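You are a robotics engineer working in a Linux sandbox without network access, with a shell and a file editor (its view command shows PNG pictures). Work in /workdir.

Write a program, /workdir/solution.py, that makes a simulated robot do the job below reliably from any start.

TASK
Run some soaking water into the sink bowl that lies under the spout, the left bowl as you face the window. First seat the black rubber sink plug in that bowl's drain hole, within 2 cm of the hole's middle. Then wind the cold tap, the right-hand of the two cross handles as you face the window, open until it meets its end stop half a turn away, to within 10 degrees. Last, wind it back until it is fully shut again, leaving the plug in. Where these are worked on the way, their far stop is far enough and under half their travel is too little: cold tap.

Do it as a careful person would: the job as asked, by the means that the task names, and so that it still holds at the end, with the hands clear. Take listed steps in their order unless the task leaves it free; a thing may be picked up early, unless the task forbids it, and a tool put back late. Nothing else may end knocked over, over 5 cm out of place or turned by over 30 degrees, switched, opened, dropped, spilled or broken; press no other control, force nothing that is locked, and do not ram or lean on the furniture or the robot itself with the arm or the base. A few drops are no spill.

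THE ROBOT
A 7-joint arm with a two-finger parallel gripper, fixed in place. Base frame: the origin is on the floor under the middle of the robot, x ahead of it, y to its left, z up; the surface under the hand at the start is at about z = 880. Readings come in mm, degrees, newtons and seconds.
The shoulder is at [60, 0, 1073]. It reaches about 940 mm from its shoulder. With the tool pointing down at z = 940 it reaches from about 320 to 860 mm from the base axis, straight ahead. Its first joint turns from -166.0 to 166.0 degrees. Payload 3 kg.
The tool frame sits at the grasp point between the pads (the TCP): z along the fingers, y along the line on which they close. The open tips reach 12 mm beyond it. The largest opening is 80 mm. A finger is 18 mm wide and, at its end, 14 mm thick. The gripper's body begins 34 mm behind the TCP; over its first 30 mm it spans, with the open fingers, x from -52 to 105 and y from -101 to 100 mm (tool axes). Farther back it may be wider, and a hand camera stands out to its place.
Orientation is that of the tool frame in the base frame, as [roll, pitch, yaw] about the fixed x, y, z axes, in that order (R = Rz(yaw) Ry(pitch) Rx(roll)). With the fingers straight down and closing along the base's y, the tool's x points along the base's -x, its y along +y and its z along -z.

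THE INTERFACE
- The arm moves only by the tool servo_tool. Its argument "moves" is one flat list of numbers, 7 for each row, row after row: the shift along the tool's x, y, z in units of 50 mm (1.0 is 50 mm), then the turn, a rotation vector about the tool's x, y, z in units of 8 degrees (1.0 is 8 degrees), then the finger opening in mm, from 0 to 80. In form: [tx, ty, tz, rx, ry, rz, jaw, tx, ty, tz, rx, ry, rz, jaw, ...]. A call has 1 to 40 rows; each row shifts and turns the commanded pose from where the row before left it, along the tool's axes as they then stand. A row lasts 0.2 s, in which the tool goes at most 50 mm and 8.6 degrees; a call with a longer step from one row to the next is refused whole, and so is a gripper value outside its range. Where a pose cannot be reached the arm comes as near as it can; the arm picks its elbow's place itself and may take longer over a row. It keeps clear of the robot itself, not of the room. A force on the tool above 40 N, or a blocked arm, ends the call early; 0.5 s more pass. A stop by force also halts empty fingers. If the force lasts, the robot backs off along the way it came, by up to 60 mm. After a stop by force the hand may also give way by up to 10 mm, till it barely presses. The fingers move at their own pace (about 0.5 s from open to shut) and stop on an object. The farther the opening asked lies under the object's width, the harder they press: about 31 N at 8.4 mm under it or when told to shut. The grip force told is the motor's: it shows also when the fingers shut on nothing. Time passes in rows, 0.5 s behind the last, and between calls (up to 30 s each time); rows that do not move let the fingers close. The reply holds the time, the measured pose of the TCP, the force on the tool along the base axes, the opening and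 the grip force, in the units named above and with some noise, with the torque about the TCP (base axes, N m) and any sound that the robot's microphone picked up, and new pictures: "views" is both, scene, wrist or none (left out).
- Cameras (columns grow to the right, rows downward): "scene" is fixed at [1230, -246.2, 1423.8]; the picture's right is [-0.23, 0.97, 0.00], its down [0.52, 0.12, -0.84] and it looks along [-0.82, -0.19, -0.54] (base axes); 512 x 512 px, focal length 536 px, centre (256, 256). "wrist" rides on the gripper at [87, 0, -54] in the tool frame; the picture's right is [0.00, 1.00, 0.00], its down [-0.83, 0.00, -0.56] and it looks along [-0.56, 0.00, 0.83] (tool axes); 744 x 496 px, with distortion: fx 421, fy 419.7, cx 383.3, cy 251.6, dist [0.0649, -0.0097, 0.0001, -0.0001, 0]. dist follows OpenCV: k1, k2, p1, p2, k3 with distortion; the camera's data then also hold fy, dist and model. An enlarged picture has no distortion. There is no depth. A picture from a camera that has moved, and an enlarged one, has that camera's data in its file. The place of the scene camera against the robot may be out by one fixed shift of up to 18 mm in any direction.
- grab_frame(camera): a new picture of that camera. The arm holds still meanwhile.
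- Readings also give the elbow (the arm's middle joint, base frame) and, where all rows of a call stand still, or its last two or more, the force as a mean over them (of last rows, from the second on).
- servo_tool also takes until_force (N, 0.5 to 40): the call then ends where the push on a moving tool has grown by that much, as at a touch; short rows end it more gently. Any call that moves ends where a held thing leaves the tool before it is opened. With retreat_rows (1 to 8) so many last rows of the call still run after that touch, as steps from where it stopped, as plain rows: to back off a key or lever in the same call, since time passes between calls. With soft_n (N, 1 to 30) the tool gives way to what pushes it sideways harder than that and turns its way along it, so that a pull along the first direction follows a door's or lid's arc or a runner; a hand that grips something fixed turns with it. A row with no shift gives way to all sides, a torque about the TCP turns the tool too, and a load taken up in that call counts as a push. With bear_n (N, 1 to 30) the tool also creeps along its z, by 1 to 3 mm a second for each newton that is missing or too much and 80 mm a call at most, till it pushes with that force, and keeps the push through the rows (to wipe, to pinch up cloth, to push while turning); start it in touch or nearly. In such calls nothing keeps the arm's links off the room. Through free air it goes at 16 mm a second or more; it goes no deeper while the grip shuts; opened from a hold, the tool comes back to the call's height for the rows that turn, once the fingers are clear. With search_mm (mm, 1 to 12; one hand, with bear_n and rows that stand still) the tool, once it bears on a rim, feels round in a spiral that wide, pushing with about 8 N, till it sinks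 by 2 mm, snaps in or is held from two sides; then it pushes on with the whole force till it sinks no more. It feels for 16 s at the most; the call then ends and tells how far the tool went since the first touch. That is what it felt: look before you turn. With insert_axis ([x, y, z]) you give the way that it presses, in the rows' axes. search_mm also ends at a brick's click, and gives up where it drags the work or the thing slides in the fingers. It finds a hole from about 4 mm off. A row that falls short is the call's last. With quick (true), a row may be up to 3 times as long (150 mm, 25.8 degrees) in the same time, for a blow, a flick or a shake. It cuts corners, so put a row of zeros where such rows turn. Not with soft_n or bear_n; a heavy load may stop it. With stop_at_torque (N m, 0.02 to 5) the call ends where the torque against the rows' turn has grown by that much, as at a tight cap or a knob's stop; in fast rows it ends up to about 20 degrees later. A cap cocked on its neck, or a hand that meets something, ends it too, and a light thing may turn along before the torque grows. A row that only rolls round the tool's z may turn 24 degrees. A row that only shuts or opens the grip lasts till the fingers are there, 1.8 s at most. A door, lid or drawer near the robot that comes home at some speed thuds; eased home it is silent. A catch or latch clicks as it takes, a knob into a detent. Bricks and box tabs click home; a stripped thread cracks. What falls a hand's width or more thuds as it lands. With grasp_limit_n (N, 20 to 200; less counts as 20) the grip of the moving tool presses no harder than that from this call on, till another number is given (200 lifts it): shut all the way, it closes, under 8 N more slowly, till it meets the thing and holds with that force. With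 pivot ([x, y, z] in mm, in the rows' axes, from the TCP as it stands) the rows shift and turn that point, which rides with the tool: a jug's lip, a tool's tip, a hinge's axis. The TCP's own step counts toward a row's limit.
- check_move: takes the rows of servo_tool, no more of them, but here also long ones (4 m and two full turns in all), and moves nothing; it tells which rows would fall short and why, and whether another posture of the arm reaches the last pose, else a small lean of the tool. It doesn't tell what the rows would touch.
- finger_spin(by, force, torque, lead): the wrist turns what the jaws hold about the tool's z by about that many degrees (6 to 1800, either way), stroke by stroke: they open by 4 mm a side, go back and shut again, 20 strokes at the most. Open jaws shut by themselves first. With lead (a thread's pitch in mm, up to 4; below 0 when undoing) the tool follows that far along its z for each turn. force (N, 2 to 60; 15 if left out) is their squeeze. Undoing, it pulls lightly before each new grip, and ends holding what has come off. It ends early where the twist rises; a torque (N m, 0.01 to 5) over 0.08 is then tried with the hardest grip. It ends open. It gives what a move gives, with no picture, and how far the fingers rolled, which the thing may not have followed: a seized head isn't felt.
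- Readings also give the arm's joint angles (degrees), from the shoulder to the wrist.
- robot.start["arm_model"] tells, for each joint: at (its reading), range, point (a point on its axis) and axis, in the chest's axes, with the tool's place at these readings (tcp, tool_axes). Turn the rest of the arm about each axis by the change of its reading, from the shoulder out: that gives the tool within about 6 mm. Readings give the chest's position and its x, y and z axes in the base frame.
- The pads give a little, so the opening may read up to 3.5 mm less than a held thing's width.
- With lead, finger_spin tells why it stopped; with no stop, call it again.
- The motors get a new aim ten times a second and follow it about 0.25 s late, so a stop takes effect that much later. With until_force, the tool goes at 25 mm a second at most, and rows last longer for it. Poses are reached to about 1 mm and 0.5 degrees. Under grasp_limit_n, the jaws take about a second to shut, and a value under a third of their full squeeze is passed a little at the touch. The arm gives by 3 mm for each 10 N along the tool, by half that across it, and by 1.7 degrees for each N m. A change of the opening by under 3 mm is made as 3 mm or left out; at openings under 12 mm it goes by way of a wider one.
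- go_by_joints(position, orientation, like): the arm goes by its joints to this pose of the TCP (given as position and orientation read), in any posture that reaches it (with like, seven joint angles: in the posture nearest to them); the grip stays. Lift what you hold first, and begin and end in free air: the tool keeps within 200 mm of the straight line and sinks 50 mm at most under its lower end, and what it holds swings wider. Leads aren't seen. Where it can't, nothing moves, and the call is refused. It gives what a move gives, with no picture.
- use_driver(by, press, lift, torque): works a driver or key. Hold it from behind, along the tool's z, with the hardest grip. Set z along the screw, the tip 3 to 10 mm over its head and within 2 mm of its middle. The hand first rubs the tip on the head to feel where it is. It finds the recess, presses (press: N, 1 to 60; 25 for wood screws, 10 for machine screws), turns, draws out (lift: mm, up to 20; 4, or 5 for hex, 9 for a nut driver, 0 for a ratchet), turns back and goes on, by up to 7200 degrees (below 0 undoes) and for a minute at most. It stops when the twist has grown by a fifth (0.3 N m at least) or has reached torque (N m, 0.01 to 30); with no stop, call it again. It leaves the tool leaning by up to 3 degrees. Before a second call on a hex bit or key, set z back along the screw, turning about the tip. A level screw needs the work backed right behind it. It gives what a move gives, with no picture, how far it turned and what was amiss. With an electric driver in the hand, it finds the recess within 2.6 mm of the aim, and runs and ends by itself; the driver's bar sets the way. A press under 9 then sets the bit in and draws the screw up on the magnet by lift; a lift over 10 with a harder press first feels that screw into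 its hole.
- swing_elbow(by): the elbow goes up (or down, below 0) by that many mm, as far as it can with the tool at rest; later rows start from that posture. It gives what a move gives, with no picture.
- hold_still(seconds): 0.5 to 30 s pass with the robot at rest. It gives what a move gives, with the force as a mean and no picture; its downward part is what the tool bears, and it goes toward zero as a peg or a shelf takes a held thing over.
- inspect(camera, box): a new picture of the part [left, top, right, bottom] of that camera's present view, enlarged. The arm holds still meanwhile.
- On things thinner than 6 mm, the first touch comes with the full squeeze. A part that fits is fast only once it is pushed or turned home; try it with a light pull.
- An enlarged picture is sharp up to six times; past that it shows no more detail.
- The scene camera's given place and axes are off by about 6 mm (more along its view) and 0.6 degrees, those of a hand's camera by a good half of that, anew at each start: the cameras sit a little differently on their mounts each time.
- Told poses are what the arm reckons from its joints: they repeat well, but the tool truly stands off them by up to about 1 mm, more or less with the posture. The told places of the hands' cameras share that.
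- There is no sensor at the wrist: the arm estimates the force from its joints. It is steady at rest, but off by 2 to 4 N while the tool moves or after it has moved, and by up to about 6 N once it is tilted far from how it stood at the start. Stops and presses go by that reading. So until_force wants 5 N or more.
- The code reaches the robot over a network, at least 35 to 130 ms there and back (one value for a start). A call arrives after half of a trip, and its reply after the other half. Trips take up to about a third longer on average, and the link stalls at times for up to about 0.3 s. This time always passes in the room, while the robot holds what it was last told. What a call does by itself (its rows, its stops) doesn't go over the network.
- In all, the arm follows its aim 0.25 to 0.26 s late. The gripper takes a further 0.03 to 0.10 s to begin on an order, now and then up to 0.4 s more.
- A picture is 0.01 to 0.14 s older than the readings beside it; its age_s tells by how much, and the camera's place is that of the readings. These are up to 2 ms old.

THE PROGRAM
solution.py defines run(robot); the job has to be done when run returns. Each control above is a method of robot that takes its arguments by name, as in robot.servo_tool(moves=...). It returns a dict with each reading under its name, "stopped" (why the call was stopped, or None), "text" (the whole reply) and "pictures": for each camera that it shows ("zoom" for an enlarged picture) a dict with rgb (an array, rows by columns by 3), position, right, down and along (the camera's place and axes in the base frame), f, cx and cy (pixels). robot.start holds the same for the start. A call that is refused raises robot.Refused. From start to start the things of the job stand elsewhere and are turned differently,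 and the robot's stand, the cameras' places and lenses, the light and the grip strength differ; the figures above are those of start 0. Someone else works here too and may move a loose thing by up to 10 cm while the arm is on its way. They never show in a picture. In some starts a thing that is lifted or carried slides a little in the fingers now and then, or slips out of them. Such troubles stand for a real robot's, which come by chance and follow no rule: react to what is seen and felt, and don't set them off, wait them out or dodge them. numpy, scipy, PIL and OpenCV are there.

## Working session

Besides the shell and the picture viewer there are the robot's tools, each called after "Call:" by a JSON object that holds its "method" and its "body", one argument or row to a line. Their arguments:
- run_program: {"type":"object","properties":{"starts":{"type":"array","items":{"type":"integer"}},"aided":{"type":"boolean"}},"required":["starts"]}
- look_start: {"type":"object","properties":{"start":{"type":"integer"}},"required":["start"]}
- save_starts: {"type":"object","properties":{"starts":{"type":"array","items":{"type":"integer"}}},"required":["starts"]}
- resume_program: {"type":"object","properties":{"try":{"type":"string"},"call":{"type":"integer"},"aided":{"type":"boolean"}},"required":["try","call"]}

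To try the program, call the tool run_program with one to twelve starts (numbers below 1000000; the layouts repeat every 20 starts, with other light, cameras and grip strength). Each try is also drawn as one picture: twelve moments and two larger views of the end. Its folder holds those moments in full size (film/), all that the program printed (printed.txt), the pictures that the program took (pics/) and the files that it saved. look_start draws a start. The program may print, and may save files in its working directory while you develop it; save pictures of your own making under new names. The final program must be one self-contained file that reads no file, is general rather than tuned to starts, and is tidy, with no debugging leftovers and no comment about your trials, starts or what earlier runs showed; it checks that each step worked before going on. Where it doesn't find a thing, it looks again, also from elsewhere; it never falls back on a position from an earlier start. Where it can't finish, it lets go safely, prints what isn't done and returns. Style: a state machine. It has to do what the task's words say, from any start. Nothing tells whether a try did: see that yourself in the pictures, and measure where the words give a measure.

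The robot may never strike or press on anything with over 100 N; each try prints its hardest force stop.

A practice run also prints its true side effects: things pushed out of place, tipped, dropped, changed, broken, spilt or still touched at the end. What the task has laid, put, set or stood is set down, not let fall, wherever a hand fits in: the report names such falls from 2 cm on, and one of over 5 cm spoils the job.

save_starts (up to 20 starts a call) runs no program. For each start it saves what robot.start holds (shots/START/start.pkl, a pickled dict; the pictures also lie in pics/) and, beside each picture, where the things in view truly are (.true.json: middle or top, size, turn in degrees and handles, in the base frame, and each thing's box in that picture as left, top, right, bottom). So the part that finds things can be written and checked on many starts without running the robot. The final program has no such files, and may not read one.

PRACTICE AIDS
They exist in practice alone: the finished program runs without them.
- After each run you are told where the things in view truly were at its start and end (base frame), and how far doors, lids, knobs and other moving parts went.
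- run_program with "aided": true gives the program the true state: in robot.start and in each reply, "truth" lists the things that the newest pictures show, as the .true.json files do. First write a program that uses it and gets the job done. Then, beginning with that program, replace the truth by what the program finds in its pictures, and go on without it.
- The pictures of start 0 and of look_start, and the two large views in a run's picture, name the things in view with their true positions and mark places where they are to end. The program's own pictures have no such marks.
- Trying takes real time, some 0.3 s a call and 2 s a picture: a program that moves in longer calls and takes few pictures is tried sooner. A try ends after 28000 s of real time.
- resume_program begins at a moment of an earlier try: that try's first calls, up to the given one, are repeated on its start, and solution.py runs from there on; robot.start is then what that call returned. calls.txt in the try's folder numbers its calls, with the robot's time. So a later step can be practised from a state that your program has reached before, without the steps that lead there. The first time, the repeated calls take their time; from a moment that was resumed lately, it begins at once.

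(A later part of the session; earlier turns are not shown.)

Call:
{"method": "run_program", "body": {
  "starts": [108,115,116,117,118,119,120,121,122,125,126,127]
}}

```text
start 108: the program ran to its end; ended at 162 s after 100 calls; force stops 0; side effects: none; picture: runs/010_start108/film.png
truly, at the start (base frame, mm): sink plug middle [290.0, -98.0, 895.0], turned 103.0 degrees; left bowl plug hole top [776.0, 62.0, 738.0], turned -90.0 degrees; cold tap middle [876.0, -168.0, 1049.0], turned to 0.0 degrees (shut 0.0, open 180.0)
truly, at the end (base frame, mm): sink plug middle [777.0, 61.0, 753.0], turned -146.0 degrees; left bowl plug hole top [776.0, 62.0, 738.0], turned -90.0 degrees; cold tap middle [876.0, -168.0, 1049.0], turned to 0.0 degrees (shut 0.0, open 180.0)
truly, parts that move: cold tap turns from 0 (shut) to 180 (open) degrees: 0 at the start, 0 to 180 on the way, 0 at the end; swivel spout turns from 0 (shut) to 104 (open) degrees: 0 at the start, 0 to 0 on the way, 0 at the end; hot tap turns from 0 (shut) to 180 (open) degrees: 0 at the start, 0 to 0 on the way, 0 at the end
CARRY: the arm was stopped on its way
Done: the plug is seated, and the cold tap was opened to its stop and shut again.

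start 115: the program ran to its end; ended at 151 s after 91 calls; force stops 0; side effects: none; picture: runs/010_start115/film.png
truly, at the start (base frame, mm): sink plug middle [429.0, -292.0, 895.0], turned 107.0 degrees; left bowl plug hole top [726.0, 112.0, 738.0], turned -90.0 degrees; cold tap middle [825.0, -118.0, 1049.0], turned to 0.0 degrees (shut 0.0, open 180.0); swivel spout middle [828.0, 47.0, 1215.0], turned to 0.0 degrees (shut 0.0, open 104.0)
truly, at the end (base frame, mm): sink plug middle [727.0, 112.0, 753.0], turned -176.0 degrees; left bowl plug hole top [726.0, 112.0, 738.0], turned -90.0 degrees; cold tap middle [825.0, -118.0, 1049.0], turned to 0.0 degrees (shut 0.0, open 180.0)
truly, parts that move: cold tap turns from 0 (shut) to 180 (open) degrees: 0 at the start, 0 to 180 on the way, 0 at the end; swivel spout turns from 0 (shut) to 104 (open) degrees: 0 at the start, 0 to 0 on the way, 0 at the end; hot tap turns from 0 (shut) to 180 (open) degrees: 0 at the start, 0 to 0 on the way, 0 at the end
Done: the plug is seated, and the cold tap was opened to its stop and shut again.

start 116: the program ran to its end; ended at 145 s after 86 calls; force stops 0; side effects: none; picture: runs/010_start116/film.png
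truly, at the start (base frame, mm): sink plug middle [335.0, -260.0, 895.0], turned -87.0 degrees; left bowl plug hole top [726.0, 112.0, 738.0], turned -90.0 degrees; cold tap middle [825.0, -118.0, 1049.0], turned to 0.0 degrees (shut 0.0, open 180.0); swivel spout middle [828.0, 47.0, 1215.0], turned to 0.0 degrees (shut 0.0, open 104.0); hot tap middle [826.0, 58.0, 1036.0], turned to 0.0 degrees (shut 0.0, open 180.0)
truly, at the end (base frame, mm): sink plug middle [727.0, 113.0, 753.0], turned -51.0 degrees; left bowl plug hole top [726.0, 112.0, 738.0], turned -90.0 degrees; cold tap middle [825.0, -118.0, 1049.0], turned to 0.0 degrees (shut 0.0, open 180.0)
truly, parts that move: cold tap turns from 0 (shut) to 180 (open) degrees: 0 at the start, 0 to 180 on the way, 0 at the end; swivel spout turns from 0 (shut) to 104 (open) degrees: 0 at the start, 0 to 0 on the way, 0 at the end; hot tap turns from 0 (shut) to 180 (open) degrees: 0 at the start, 0 to 0 on the way, 0 at the end
Done: the plug is seated, and the cold tap was opened to its stop and shut again.

start 117: the program ran to its end; ended at 137 s after 81 calls; force stops 0; side effects: none; picture: runs/010_start117/film.png
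truly, at the start (base frame, mm): sink plug middle [429.0, -105.0, 895.0], turned 159.0 degrees; left bowl plug hole top [699.0, -328.0, 738.0], turned -135.0 degrees; cold tap middle [606.0, -561.0, 1049.0], turned to 0.0 degrees (shut 0.0, open 180.0)
truly, at the end (base frame, mm): sink plug middle [698.0, -329.0, 753.0], turned 137.0 degrees; left bowl plug hole top [699.0, -328.0, 738.0], turned -135.0 degrees; cold tap middle [606.0, -561.0, 1049.0], turned to -0.0 degrees (shut 0.0, open 180.0)
truly, parts that move: cold tap turns from 0 (shut) to 180 (open) degrees: 0 at the start, 0 to 0 on the way, -0 at the end; hot tap turns from 0 (shut) to 180 (open) degrees: 0 at the start, 0 to 0 on the way, 0 at the end; swivel spout turns from 0 (shut) to 104 (open) degrees: 0 at the start, 0 to 0 on the way, 0 at the end
Done: the plug is seated, and the cold tap was opened to its stop and shut again.

start 118: the program ran to its end; ended at 136 s after 84 calls; force stops 0; side effects: none; picture: runs/010_start118/film.png
truly, at the start (base frame, mm): sink plug middle [424.0, -136.0, 895.0], turned -146.0 degrees; left bowl plug hole top [726.0, 162.0, 738.0], turned -90.0 degrees; cold tap middle [825.0, -68.0, 1049.0], turned to 0.0 degrees (shut 0.0, open 180.0)
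truly, at the end (base frame, mm): sink plug middle [727.0, 162.0, 753.0], turned -108.0 degrees; left bowl plug hole top [726.0, 162.0, 738.0], turned -90.0 degrees; cold tap middle [825.0, -68.0, 1049.0], turned to 0.0 degrees (shut 0.0, open 180.0)
truly, parts that move: cold tap turns from 0 (shut) to 180 (open) degrees: 0 at the start, 0 to 0 on the way, 0 at the end; swivel spout turns from 0 (shut) to 104 (open) degrees: 0 at the start, 0 to 0 on the way, 0 at the end; hot tap turns from 0 (shut) to 180 (open) degrees: 0 at the start, 0 to 0 on the way, 0 at the end
Done: the plug is seated, and the cold tap was opened to its stop and shut again.

start 119: the program ran to its end; ended at 132 s after 77 calls; force stops 0; side effects: none; picture: runs/010_start119/film.png
truly, at the start (base frame, mm): sink plug middle [351.0, -289.0, 895.0], turned -68.0 degrees; left bowl plug hole top [726.0, 12.0, 738.0], turned -90.0 degrees; cold tap middle [826.0, -218.0, 1049.0], turned to 0.0 degrees (shut 0.0, open 180.0); swivel spout middle [828.0, -53.0, 1215.0], turned to 0.0 degrees (shut 0.0, open 104.0); hot tap middle [826.0, -42.0, 1036.0], turned to 0.0 degrees (shut 0.0, open 180.0)
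truly, at the end (base frame, mm): sink plug middle [727.0, 12.0, 753.0], turned -30.0 degrees; left bowl plug hole top [726.0, 12.0, 738.0], turned -90.0 degrees; cold tap middle [826.0, -218.0, 1049.0], turned to 0.0 degrees (shut 0.0, open 180.0)
truly, parts that move: cold tap turns from 0 (shut) to 180 (open) degrees: 0 at the start, 0 to 0 on the way, 0 at the end; swivel spout turns from 0 (shut) to 104 (open) degrees: 0 at the start, 0 to 0 on the way, 0 at the end; hot tap turns from 0 (shut) to 180 (open) degrees: 0 at the start, 0 to 0 on the way, 0 at the end
Done: the plug is seated, and the cold tap was opened to its stop and shut again.

start 120: the program ran to its end; ended at 130 s after 79 calls; force stops 0; side effects: none; picture: runs/010_start120/film.png
truly, at the start (base frame, mm): sink plug middle [317.0, -328.0, 895.0], turned -36.0 degrees; left bowl plug hole top [734.0, -363.0, 738.0], turned -135.0 degrees; cold tap middle [642.0, -596.0, 1049.0], turned to 0.0 degrees (shut 0.0, open 180.0); swivel spout middle [760.0, -482.0, 1215.0], turned to 0.0 degrees (shut 0.0, open 104.0)
truly, at the end (base frame, mm): sink plug middle [736.0, -364.0, 753.0], turned -89.0 degrees; left bowl plug hole top [734.0, -363.0, 738.0], turned -135.0 degrees; cold tap middle [642.0, -596.0, 1049.0], turned to -0.0 degrees (shut 0.0, open 180.0)
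truly, parts that move: cold tap turns from 0 (shut) to 180 (open) degrees: 0 at the start, 0 to 180 on the way, -0 at the end; swivel spout turns from 0 (shut) to 104 (open) degrees: 0 at the start, 0 to 0 on the way, 0 at the end; hot tap turns from 0 (shut) to 180 (open) degrees: 0 at the start, 0 to 0 on the way, 0 at the end
Done: the plug is seated, and the cold tap was opened to its stop and shut again.

start 121: the program ran to its end; ended at 133 s after 77 calls; force stops 0; side effects: none; picture: runs/010_start121/film.png
truly, at the start (base frame, mm): sink plug middle [218.0, -344.0, 895.0], turned 167.0 degrees; left bowl plug hole top [212.0, -726.0, 738.0], turned -180.0 degrees; cold tap middle [-18.0, -826.0, 1049.0], turned to 0.0 degrees (shut 0.0, open 180.0)
truly, at the end (base frame, mm): sink plug middle [213.0, -727.0, 753.0], turned 145.0 degrees; left bowl plug hole top [212.0, -726.0, 738.0], turned -180.0 degrees; cold tap middle [-18.0, -826.0, 1049.0], turned to 0.0 degrees (shut 0.0, open 180.0)
truly, parts that move: cold tap turns from 0 (shut) to 180 (open) degrees: 0 at the start, 0 to 0 on the way, 0 at the end; hot tap turns from 0 (shut) to 180 (open) degrees: 0 at the start, 0 to 0 on the way, 0 at the end; swivel spout turns from 0 (shut) to 104 (open) degrees: 0 at the start, 0 to 0 on the way, 0 at the end
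Done: the plug is seated, and the cold tap was opened to its stop and shut again.

start 122: the program ran to its end; ended at 135 s after 80 calls; force stops 0; side effects: none; picture: runs/010_start122/film.png
truly, at the start (base frame, mm): sink plug middle [118.0, -427.0, 895.0], turned 146.0 degrees; left bowl plug hole top [262.0, -726.0, 738.0], turned 180.0 degrees; cold tap middle [32.0, -826.0, 1049.0], turned to 0.0 degrees (shut 0.0, open 180.0)
truly, at the end (base frame, mm): sink plug middle [262.0, -725.0, 753.0], turned 154.0 degrees; left bowl plug hole top [262.0, -726.0, 738.0], turned 180.0 degrees; cold tap middle [32.0, -826.0, 1049.0], turned to 0.0 degrees (shut 0.0, open 180.0)
truly, parts that move: cold tap turns from 0 (shut) to 180 (open) degrees: 0 at the start, 0 to 180 on the way, 0 at the end; swivel spout turns from 0 (shut) to 104 (open) degrees: 0 at the start, 0 to 0 on the way, 0 at the end; hot tap turns from 0 (shut) to 180 (open) degrees: 0 at the start, 0 to 0 on the way, 0 at the end
Done: the plug is seated, and the cold tap was opened to its stop and shut again.

start 125: the program ran to its end; ended at 166 s after 95 calls; force stops 0; side effects: none; picture: runs/010_start125/film.png
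truly, at the start (base frame, mm): sink plug middle [265.0, 181.0, 895.0], turned -30.0 degrees; left bowl plug hole top [726.0, 312.0, 738.0], turned -90.0 degrees; cold tap middle [826.0, 82.0, 1049.0], turned to 0.0 degrees (shut 0.0, open 180.0); swivel spout middle [828.0, 247.0, 1215.0], turned to 0.0 degrees (shut 0.0, open 104.0)
truly, at the end (base frame, mm): sink plug middle [726.0, 312.0, 753.0], turned -135.0 degrees; left bowl plug hole top [726.0, 312.0, 738.0], turned -90.0 degrees; cold tap middle [826.0, 82.0, 1049.0], turned to 0.0 degrees (shut 0.0, open 180.0)
truly, parts that move: cold tap turns from 0 (shut) to 180 (open) degrees: 0 at the start, 0 to 0 on the way, 0 at the end; swivel spout turns from 0 (shut) to 104 (open) degrees: 0 at the start, 0 to 0 on the way, 0 at the end; hot tap turns from 0 (shut) to 180 (open) degrees: 0 at the start, 0 to 0 on the way, 0 at the end
Done: the plug is seated, and the cold tap was opened to its stop and shut again.

start 126: the program ran to its end; ended at 133 s after 78 calls; force stops 0; side effects: none; picture: runs/010_start126/film.png
truly, at the start (base frame, mm): sink plug middle [319.0, -116.0, 895.0], turned -74.0 degrees; left bowl plug hole top [726.0, 112.0, 738.0], turned -90.0 degrees; cold tap middle [826.0, -118.0, 1049.0], turned to 0.0 degrees (shut 0.0, open 180.0)
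truly, at the end (base frame, mm): sink plug middle [727.0, 112.0, 753.0], turned -98.0 degrees; left bowl plug hole top [726.0, 112.0, 738.0], turned -90.0 degrees; cold tap middle [826.0, -118.0, 1049.0], turned to 0.0 degrees (shut 0.0, open 180.0)
truly, parts that move: cold tap turns from 0 (shut) to 180 (open) degrees: 0 at the start, 0 to 180 on the way, 0 at the end; hot tap turns from 0 (shut) to 180 (open) degrees: 0 at the start, 0 to 0 on the way, 0 at the end; swivel spout turns from 0 (shut) to 104 (open) degrees: 0 at the start, 0 to 0 on the way, 0 at the end
Done: the plug is seated, and the cold tap was opened to its stop and shut again.

start 127: the program ran to its end; ended at 134 s after 77 calls; force stops 0; side effects: none; picture: runs/010_start127/film.png
truly, at the start (base frame, mm): sink plug middle [532.0, -143.0, 895.0], turned 148.0 degrees; left bowl plug hole top [663.0, -434.0, 738.0], turned -135.0 degrees; cold tap middle [571.0, -667.0, 1049.0], turned to 0.0 degrees (shut 0.0, open 180.0)
truly, at the end (base frame, mm): sink plug middle [665.0, -434.0, 753.0], turned 95.0 degrees; left bowl plug hole top [663.0, -434.0, 738.0], turned -135.0 degrees; cold tap middle [571.0, -667.0, 1049.0], turned to 0.0 degrees (shut 0.0, open 180.0)
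truly, parts that move: cold tap turns from 0 (shut) to 180 (open) degrees: 0 at the start, 0 to 180 on the way, 0 at the end; swivel spout turns from 0 (shut) to 104 (open) degrees: 0 at the start, 0 to 0 on the way, 0 at the end; hot tap turns from 0 (shut) to 180 (open) degrees: 0 at the start, 0 to 0 on the way, 0 at the end
Done: the plug is seated, and the cold tap was opened to its stop and shut again.
```

```bash
cd /workdir; ls; ls runs | tail -30; wc -l dev/final/*.py; cat dev/build.sh
```

```text
dev
pics
runs
shots
solution.py
start0
006_start54
007_start100
007_start101
007_start102
008_start103
008_start104
008_start105
009_start106
009_start107
009_start108
009_start109
009_start110
009_start111
009_start112
009_start113
009_start114
009_start123
009_start124
010_start108
010_start115
010_start116
010_start117
010_start118
010_start119
010_start120
010_start121
010_start122
010_start125
010_start126
010_start127
   55 dev/final/a_consts.py
  176 dev/final/b_geometry.py
  215 dev/final/c_vision.py
  154 dev/final/d_motion.py
   62 dev/final/e_plans.py
  419 dev/final/f_job.py
 1081 total
#!/bin/sh
cd /workdir/dev; cat final/[a-f]_*.py > ../solution.py
[ "$1" = dbg ] && cat dbg.py >> ../solution.py
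python -m py_compile ../solution.py; wc ../solution.py; rm -rf ../__pycache__
```

```bash
cd /workdir/dev/final; cat a_consts.py b_geometry.py d_motion.py
```

```text
"""Seat the plug in the left sink bowl, wind the cold tap open to its stop, and wind it shut again.

Lengths are in mm and angles in degrees. The sink's frame has its origin on the floor under the left
drain, u towards the window, v to the left and z up; the cameras find where that frame lies.
"""
from collections import Counter
from enum import Enum, auto

import cv2
import numpy as np
from scipy.optimize import least_squares
from scipy.spatial.transform import Rotation as Rot

UP = np.array([0.0, 0.0, 1.0])
LEVEL = np.eye(3)

# The shape of the sink unit, in its own frame.
TOP_Z = 880.0
FLOOR_Z = 745.0
HOLE_Z = 740.0
SEAT_Z = 738.0
HOLE_RADIUS = 22.8
COUNTER_U = -535.0
SINK_FRONT_U = -257.0
WALL_U = 222.0
BOWL_MIDDLES = np.array([[-13.0, 131.0], [-13.0, -379.0]])
BOWL_HALF = np.array([174.0, 229.0])
BOWL_CORNER = 95.0
COLD_TAP = np.array([89.0, -230.0, 1049.0])
HOT_TAP = np.array([89.0, -54.0, 1036.0])
SPOUT = np.array([[156, -135, 1050], [152, -130, 1170], [120, -88, 1248], [72, -26, 1272], [42, 13, 1245],
                  [42, 13, 1215]], float)
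TAP_TRAVEL = 180.0

# The plug; heights are over its foot.
FLANGE_RADIUS = 27.0
FLANGE_HEIGHT = 9.0
KNOB_HEIGHT = 26.0
GRASP_HEIGHT = 28.0

# The hand as balls (x, y, z and radius in the tool frame; the fingers last), and the spread of its camera's mount.
HAND = np.array([[0, 0, -235, 52], [0, 0, -180, 52], [0, 0, -125, 58], [0, -72, -66, 35], [0, -30, -66, 35],
                 [0, 30, -66, 35], [0, 72, -66, 35], [-25, 0, -66, 30], [50, 0, -80, 28], [88, 0, -62, 30],
                 [0, 44, -10, 16], [0, -44, -10, 16]], float)
MOUNT_SPREAD = np.array([3.0, 2.0, 5.0, 0.3, 0.3, 0.3])

# Working distances.
CARRY_Z = 945.0
BOWL_MOUTH_U = -75.0
PLUG_STAND_OFF = 70.0
TAP_STAND_OFF = 100.0


class Trouble(Exception):
    """A step did not work."""


# ---------------------------------------------------------------- geometry

def unit(v):
    return np.asarray(v, float) / np.linalg.norm(v)


def cross(a, b):
    return np.array([a[1] * b[2] - a[2] * b[1], a[2] * b[0] - a[0] * b[2], a[0] * b[1] - a[1] * b[0]])


def turn(axis, degrees):
    x, y, z = axis
    k = np.array([[0, -z, y], [z, 0, -x], [-y, x, 0]])
    a = np.radians(degrees)
    return np.eye(3) + np.sin(a) * k + (1 - np.cos(a)) * k @ k


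def tool_axes(z, x):
    z = unit(z)
    x = unit(x - z * (z @ x))
    return np.column_stack([x, cross(z, x), z])


def angle_about(axis, a, b):
    return np.degrees(np.arctan2(axis @ cross(a, b), a @ b - (a @ axis) * (b @ axis)))


def wrap(angle, period=360.0):
    return (angle + period / 2) % period - period / 2


def apart(a, b):
    """Distance on the level."""
    return float(np.linalg.norm(a[:2] - b[:2]))


def segment_distance(points, a, b):
    k = np.clip((points - a) @ (b - a) / ((b - a) @ (b - a)), 0, 1)
    return np.linalg.norm(points - a - k[:, None] * (b - a), axis=1)


def box_distance(points, low, high):
    """Distance to a box; negative inside it."""
    out = np.maximum(np.asarray(low) - points, points - np.asarray(high))
    return np.linalg.norm(np.maximum(out, 0), axis=-1) + np.minimum(out.max(axis=-1), 0)


def hand_balls(position, rotation):
    return np.column_stack([HAND[:, :3] @ rotation.T + position, HAND[:, 3]])


class Sink:
    """Where the sink unit stands, and how much room it leaves."""

    def __init__(self, x, y, yaw):
        self.origin = np.array([x, y, 0.0])
        self.yaw = yaw
        self.axes = turn(UP, yaw)
        self.u, self.v = self.axes[:, 0], self.axes[:, 1]
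        self.wall_axes = np.column_stack([-self.v, -UP, self.u])

    def to_base(self, points):
        return np.asarray(points, float) @ self.axes.T + self.origin

    def from_base(self, points):
        return (np.asarray(points, float) - self.origin) @ self.axes

    def inside_rim(self, points):
        """How far points lie inside a bowl's rim, seen from above; negative outside."""
        flat, core = self.from_base(points)[..., :2], BOWL_HALF - BOWL_CORNER
        return BOWL_CORNER - np.min([box_distance(flat, middle - core, middle + core) for middle in BOWL_MIDDLES], axis=0)

    def clearance(self, balls, in_bowl=False):
        """The least gap between balls and the kitchen. Unless in_bowl, the worktop counts as shut and strewn."""
        p, far = self.from_base(balls[:, :3]), 5000
        if in_bowl:
            side, above = self.inside_rim(balls[:, :3]) - 15, p[:, 2] - TOP_Z
            top = np.where((side > 0) & (above > 0), np.hypot(side, above), np.maximum(side, above))
        else:
            top = box_distance(p, [COUNTER_U, -far, 0], [far, far, TOP_Z + 30])
        gaps = [top, WALL_U - p[:, 0],
                box_distance(p, [-190, -far, 0], [far, -610, 1150]),
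                box_distance(p, [-230, 480, 0], [far, far, 1150])]
        gaps += [segment_distance(p, tap + [15, 0, 0], tap + [130, 0, 0]) - 40 for tap in (COLD_TAP, HOT_TAP)]
        gaps += [segment_distance(p, a, b) - 18 for a, b in zip(SPOUT, SPOUT[1:])]
        return (np.min(gaps, axis=0) - balls[:, 3]).min()

    def mouth(self, position):
        """The place over the nearest bowl from which the hand goes down into it, in front of the taps."""
        v = self.from_base(position)[1]
        middle = min(BOWL_MIDDLES[:, 1], key=lambda m: abs(m - v))
        return self.to_base([BOWL_MOUTH_U, np.clip(v, middle - 80, middle + 80), CARRY_Z])

    def way_down(self, position):
        """The waypoints that lead to a place in a bowl; none for a place in free air."""
        if position[2] > TOP_Z + 15 or self.inside_rim(position) < 0:
            return []
        mouth = self.mouth(position)
        return [mouth, np.append((mouth + position)[:2] / 2, max(position[2], TOP_Z - 30))]


def two_turns(a1, a2, p, q):
    """The pairs of angles about a1 and a2 that together turn p into q."""
    c, n = a1 @ a2, cross(a1, a2)
    k1, k2 = (a1 @ q - c * (a2 @ p)) / (1 - c * c), (a2 @ p - c * (a1 @ q)) / (1 - c * c)
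    rest = (p @ p - k1 * k1 - k2 * k2 - 2 * k1 * k2 * c) / (n @ n)
    if rest < 0:
        return []
    between = [k1 * a1 + k2 * a2 + sign * np.sqrt(rest) * n for sign in (1, -1)]
    return [(angle_about(a1, m, q), angle_about(a2, p, m)) for m in between]


class Chain:
    """The arm's kinematics."""

    def __init__(self, start):
        model, chest, origin = start["arm_model"], np.array(start["chest axes"]).T, np.array(start["chest position"])
        self.at = np.array(model["at"])
        self.low, self.high = np.array(model["range"]).T
        self.point = np.array(model["point"]) @ chest.T + origin
        self.axis = np.array([unit(chest @ a) for a in model["axis"]])
        self.tcp = chest @ model["tcp"] + origin
        self.tool = Rot.from_matrix(chest @ np.array(model["tool_axes"]).T).as_matrix()
        self.shoulder = self.point[1]

    def forward(self, q):
        """The tool's position and rotation, and the joints' points and axes."""
        rot, shift, points, axes = np.eye(3), np.zeros(3), [], []
        for point, axis, angle in zip(self.point, self.axis, q - self.at):
            points.append(rot @ point + shift)
            axes.append(rot @ axis)
            rot = rot @ turn(axis, angle)
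            shift = points[-1] - rot @ point
        return rot @ self.tcp + shift, rot @ self.tool, points, axes

    def margin(self, q):
        return np.minimum(q - self.low, self.high - q).min()

    def postures(self, position, rotation, step=8.0):
        """All joint angles that reach a pose, with the last joint sampled in steps."""
        p, a = self.point, self.axis
        wrist, middle = p[4], (self.low + self.high) / 2
        whole = rotation @ self.tool.T
        fore, upper = wrist - p[3], self.shoulder - p[3]
        straight = angle_about(a[3], fore, upper)
        found = []
        for q7 in np.arange(self.low[6] + step / 2, self.high[6], step):
            back = turn(a[6], self.at[6] - q7)
            rot = whole @ back
            shift = whole @ (p[6] - back @ p[6] - self.tcp) + position
            span = rot @ wrist + shift - self.shoulder
            cosine = (fore @ fore + upper @ upper - span @ span) / (2 * np.linalg.norm(fore) * np.linalg.norm(upper))
            if abs(cosine) > 1:
                continue
            d4 = straight - np.degrees(np.arccos(cosine))
            r4 = turn(a[3], d4)
            for d5, d6 in two_turns(a[4], a[5], rot.T @ (self.shoulder - shift) - wrist, r4.T @ upper - fore):
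                r3 = rot @ turn(a[5], -d6) @ turn(a[4], -d5) @ r4.T
                for d1, d2 in two_turns(a[0], a[1], a[2], r3 @ a[2]):
                    d3 = angle_about(a[2], a[1], turn(a[1], -d2) @ turn(a[0], -d1) @ r3 @ a[1])
                    q = wrap(self.at + [d1, d2, d3, d4, d5, d6, q7 - self.at[6]] - middle) + middle
                    if self.margin(q) > 0:
                        found.append(q)
        return found

    def balls(self, q):
        """Balls that cover the arm and the hand."""
        tcp, rot, p, a = self.forward(q)
        arm = [(*(p[1] + (p[2] - p[1]) * k), 65) for k in (0.4, 0.75)]
        arm += [(*(p[3] + a[3] * k), 62) for k in (-55, 55)]
        arm += [(*(p[4] - a[4] * k), 62) for k in (300, 220)]
        arm += [(*(p[4] - a[4] * k + a[5] * 72), 55) for k in (150, 75, 0)]
        arm += [(*p[4], 55)]
        return np.vstack([arm, hand_balls(tcp, rot)])


# ---------------------------------------------------------------- motion

class Arm:
    """Moves the robot and keeps its latest readings."""

    def __init__(self, robot):
        self.robot = robot
        self.chain = Chain(robot.start)
        self.sink = None
        self.jaw = 80.0
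        self.refused = []
        self.note(robot.start)

    def note(self, reply):
        self.position = np.array(reply["position"], float)
        self.rotation = Rot.from_euler("xyz", reply["orientation"], degrees=True).as_matrix()
        self.q = np.array(reply["joint angles"], float)
        self.width = reply["width"]
        return reply

    def servo(self, steps, **options):
        """Runs rows of six numbers at the present opening; tells whether they were stopped."""
        for i in range(0, len(steps), 40):
            moves = [float(x) for step in steps[i:i + 40] for x in (*step, self.jaw)]
            if self.note(self.robot.servo_tool(moves=moves, **options))["stopped"]:
                return True
        return False

    def steps_to(self, position, rotation, step):
        shift, spin = position - self.position, Rot.from_matrix(self.rotation.T @ rotation).as_rotvec(degrees=True)
        n = int(max(np.linalg.norm(shift) / step, np.linalg.norm(spin) / 6)) + 1
        turned = [self.rotation @ Rot.from_rotvec(spin * k / n, degrees=True).as_matrix() for k in range(n)]
        return [[*(now.T @ shift / n / 50), *(spin / n / 8)] for now in turned]

    def glide(self, position, rotation=None, step=30.0):
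        """Goes straight through free air."""
        rotation = self.rotation if rotation is None else rotation
        for tolerance in (1.5, 6.0):
            if self.servo(self.steps_to(position, rotation, step)):
                raise Trouble("the hand was stopped on its way")
            if np.linalg.norm(position - self.position) < tolerance:
                return
        raise Trouble("the hand fell short of its aim")

    def feel(self, position, force, step):
        """Goes straight until it meets this force; tells whether it did."""
        return self.servo(self.steps_to(position, self.rotation, step), until_force=force)

    def roll(self, degrees, step, **options):
        """Turns about the fingers' axis; tells whether it was stopped."""
        n = int(abs(degrees) / step) + 1
        return self.servo([[0, 0, 0, 0, 0, degrees / n / 8]] * n, **options)

    def grip(self, jaw):
        self.jaw = jaw
        self.servo([[0] * 6] * 3)

    def wait(self, seconds):
        self.note(self.robot.hold_still(seconds=seconds))

    def room(self, q, fingers=True, in_bowl=False):
        """The least gap of a posture to the kitchen, the robot's own column and its stand's post."""
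        balls = self.chain.balls(q)
        hand, shoulder = balls[-len(HAND):], self.chain.shoulder
        column = segment_distance(hand[:, :3], shoulder - 333 * UP, shoulder) - hand[:, 3] - 85
        post = np.linalg.norm(balls[:, :2] - [-165, 165], axis=1) - balls[:, 3] - 50
        kitchen = self.sink.clearance(balls if fingers else balls[:-2], in_bowl)
        return min(kitchen, column.min(), post.min())

    def postures(self, position, rotation, step=8.0):
        return [q for q in self.chain.postures(position, rotation, step)
                if all(np.abs(q - bad).max() > 15 for bad in self.refused)]

    def posture_like(self, like, position, rotation):
        """The posture for a pose that is nearest to another, clear of the joints' ends."""
        postures = self.postures(position, rotation, 2.0)
        if not postures:
            raise Trouble("a pose is out of reach")
        return min(postures, key=lambda q: np.abs(q - like).sum() - 15 * min(self.chain.margin(q), 6))

    def ease(self, q, **where):
        """How good a posture is in itself, and how near to the present one."""
        return 6 * min(self.chain.margin(q), 8) + min(self.room(q, **where), 30) - 0.05 * np.abs(q - self.q).sum()

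    def route(self, goal, attempt):
        """Postures to pass so that the arm keeps off the kitchen; each attempt gives another route."""
        ends = min(self.room(self.q), self.room(goal)) - 3

        def free(a, b, gap):
            steps = np.linspace(0, 1, int(np.abs(b - a).max() / 4) + 2)
            return all(self.room(a + (b - a) * k) >= min(gap, ends) for k in steps)

        if attempt == 0 and free(self.q, goal, 15):
            return [goal]
        random = np.random.default_rng(attempt)
        for spread in np.linspace(5 + 8 * attempt, 50, 600):
            via = self.q + (goal - self.q) * random.uniform(0.15, 0.85) + random.normal(0, spread, 7)
            via = np.clip(via, self.chain.low + 5, self.chain.high - 5)
            if free(via, via, 25) and free(self.q, via, 25) and free(via, goal, 25):
                return [via, goal]
        raise Trouble("the arm has no free way")

    def between(self, goal, step):
        """Postures on the straight line from the present joint angles to others."""
        return np.linspace(self.q, goal, int(np.abs(goal - self.q).max() / step) + 2)[1:]

    def take_posture(self, q):
        position, rotation = self.chain.forward(q)[:2]
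        orientation = Rot.from_matrix(rotation).as_euler("xyz", degrees=True)
        reply = self.robot.go_by_joints(position=position.tolist(), orientation=orientation.tolist(), like=q.tolist())
        if self.note(reply)["stopped"]:
            raise Trouble("the arm was stopped on its way")

    def travel(self, goal):
        """Goes to a posture in free air."""
        self.leave_bowl()
        for attempt in range(4):
            try:
                for corner in self.route(goal, attempt):
                    for q in self.between(corner, 60):
                        self.take_posture(q)
                return
            except self.robot.Refused:
                continue
        self.refused.append(goal)
        raise Trouble("the arm refuses a posture")

    def convey(self, goal):
        """Like travel, but as far as the arm can it keeps its load upright and low over the counter."""
        self.leave_bowl()
        load_up = self.rotation.T @ UP
        for like in self.between(goal, 35)[:-1]:
            position, rotation = self.chain.forward(like)[:2]
            righting = Rot.align_vectors([UP], [rotation @ load_up])[0].as_matrix()
            try:
                q = self.posture_like(like, np.append(position[:2], CARRY_Z), righting @ rotation)
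            except Trouble:
                continue
            if np.abs(q - like).max() < 30 and self.room(q) > 10:
                self.travel(q)
        self.travel(goal)

    def leave_bowl(self):
        for position in reversed(self.sink.way_down(self.position)):
            self.glide(position)

    def go(self, position, rotation, like):
        """Goes to a pose in free air or in a bowl, in a posture near the given one."""
        first, *rest = self.sink.way_down(position) + [position]
        self.travel(self.posture_like(like, first, rotation))
        for waypoint in rest:
            self.glide(waypoint, rotation)
```

```bash
cd /workdir/dev/final; cat e_plans.py; cat ../dbg.py
```

```text
# ---------------------------------------------------------------- choosing poses

def best_plan(plans, what):
    """Of (merit, rotation, posture) triples, the best rotation and posture."""
    if not plans:
        raise Trouble(f"the arm cannot reach {what}")
    return max(plans, key=lambda plan: plan[0])[1:]


def outward(arm, position):
    return unit((position - arm.chain.shoulder) * [1, 1, 0])


def plan_pose(arm, position, rotations, what):
    plans = [(arm.ease(q), rotation, q) for rotation in rotations for q in arm.postures(position, rotation)]
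    return best_plan(plans, what)


def plan_grasp(arm, position, failed):
    """Upright if the arm can, leaning close to its own column; turned much as at the drain, and not as failed before."""
    sink, out = arm.sink, outward(arm, position)
    way, at_drain = sink.way_down(position), plan_seat(arm)[1]
    choices = [(turn(UP, yaw) @ tool_axes(-UP, sink.v), 0) for yaw in range(0, 360, 30)]
    choices += [(tool_axes(-UP - np.tan(np.radians(lean)) * out, side * out), 15 + 2 * lean)
                for lean in range(5, 35, 5) for side in (1, -1)]
    plans = []
    for rotation, cost in choices:
        cost += 12 * sum(rotation[:, 0] @ other[:, 0] > 0.8 for other in failed)
        if way:
            cost -= 4 * min(25, *[sink.clearance(hand_balls(at, rotation)[:-2], in_bowl=True) for at in way + [position]])
        plans += [(arm.ease(q, fingers=False, in_bowl=True) - 0.06 * np.abs(q - at_drain).sum() - cost, rotation, q)
                  for q in arm.postures(position, rotation)]
    return best_plan(plans, "the plug")


def plan_seat(arm):
    """The camera to the left, where the bowl has room; at the end of the arm's reach the hand leans a little."""
    position = arm.sink.to_base([0, 0, SEAT_Z + GRASP_HEIGHT])
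    upright = turn(UP, 8) @ tool_axes(-UP, arm.sink.v)
    plans = []
    for lean in range(7):
        rotation = turn(cross(outward(arm, position), UP), lean) @ upright
        plans += [(min(arm.chain.margin(q), 8) + 0.5 * min(q[3] - 25, 15) - 0.8 * lean - 0.05 * abs(q[4]), rotation, q)
                  for q in arm.postures(position, rotation, 4.0) if q[1] > 0]
    return best_plan(plans, "the drain")


def plan_wind(arm, middle, angle, opening):
    """Fingers between the cross's arms and nearly along its spindle, with the wrist free to turn to both stops."""
    sink, chain = arm.sink, arm.chain
    plans = []
    for tilt in (0, 3, 6, 9, 12):
        for side in range(0, 360, 30) if tilt else [0]:
            z = turn(turn(sink.u, side) @ UP, tilt) @ sink.u
            for quarter in range(4):
                rotation = tool_axes(z, turn(sink.u, angle + 45 + 90 * quarter) @ sink.wall_axes[:, 0])
                plans += [(3 * min(chain.margin(q), 5) - tilt - 0.01 * np.abs(q - arm.q).sum(), rotation, q)
                          for q in arm.postures(middle, rotation, 4.0)
                          if chain.low[6] + TAP_TRAVEL + 25 < q[6] + opening < chain.high[6] - 15 and arm.room(q) > -60]
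    return best_plan(plans, "the cold tap")


import builtins as _b
np.set_printoptions(precision=1, suppress=True, linewidth=200)
_LOG = open('log.txt', 'w')
def _log(*x): _b.print(*x, file=_LOG, flush=True)
def _wrap(owner, name, show):
    f = getattr(owner, name) if isinstance(owner, type) else owner[name]
    def g(*a, **k):
        r = f(*a, **k); show(name, a, k, r); return r
    if isinstance(owner, type): setattr(owner, name, g)
    else: owner[name] = g
def _pos(a): return (a.sink.from_base(a.position) if a.sink else a.position)
_note = Arm.note
def _n(self, r):
    self.last = r; _note(self, r)
    if r.get('stopped') and 'as was asked' not in r['stopped'] and 'amount asked' not in r['stopped']: _log('!!! STOP', r['clock'], _pos(self), r['width'], r['stopped'])
    if 'sound' in r.get('text', ''): _log('!!! SOUND', r['clock'], [l for l in r['text'].split('\n') if 'sound' in l])
    return r
Arm.note = _n
for _s in State:
    if _s is not State.END:
        _wrap(Job, _s.name.lower(), lambda n, a, k, r: _log(n.upper(), '->', r.name, 't', a[0].arm.last['clock'], _pos(a[0].arm), 'w', a[0].arm.width, 'q', a[0].arm.q.round()))
for _f in ('feel', 'roll', 'grip'):
    _wrap(Arm, _f, lambda n, a, k, r: _log('   ', n, a[1] if n != 'feel' else '', r, _pos(a[0]), 'F', a[0].last['wrist_force'], 'T', a[0].last['wrist_torque'], 'w', a[0].width, a[0].last['grip_force']))
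_wrap(globals(), 'spot_sink', lambda n, a, k, r: _log('   ', n, round(r[0], 2), r[1].origin, round(r[1].yaw, 1)))
for _f in ('spot_plug', 'spot_hole', 'spot_cross'):
    _wrap(globals(), _f, lambda n, a, k, r: _log('   ', n, round(r[0], 2), *r[1:]))
_wrap(globals(), 'trace_disc', lambda n, a, k, r: _log('   ', n, r[0], round(r[1], 1), round(r[2], 2)))
_wrap(globals(), 'adjust', lambda n, a, k, r: _log('   ', n, r[0], r[1], round(r[2], 1)))
for _f in ('plan_grasp', 'plan_seat', 'plan_wind'):
    _wrap(globals(), _f, lambda n, a, k, r: _log('   ', n, r[0][:, 2] @ a[0].sink.axes * 57.3, r[1].round()))
_wrap(Arm, 'route', lambda n, a, k, r: len(r) > 1 and _log('    via', r[0].round(), a[2]))
_wrap(Job, 'wind', lambda n, a, k, r: _log('   ', n, r, round(a[0].opening, 1)))
```

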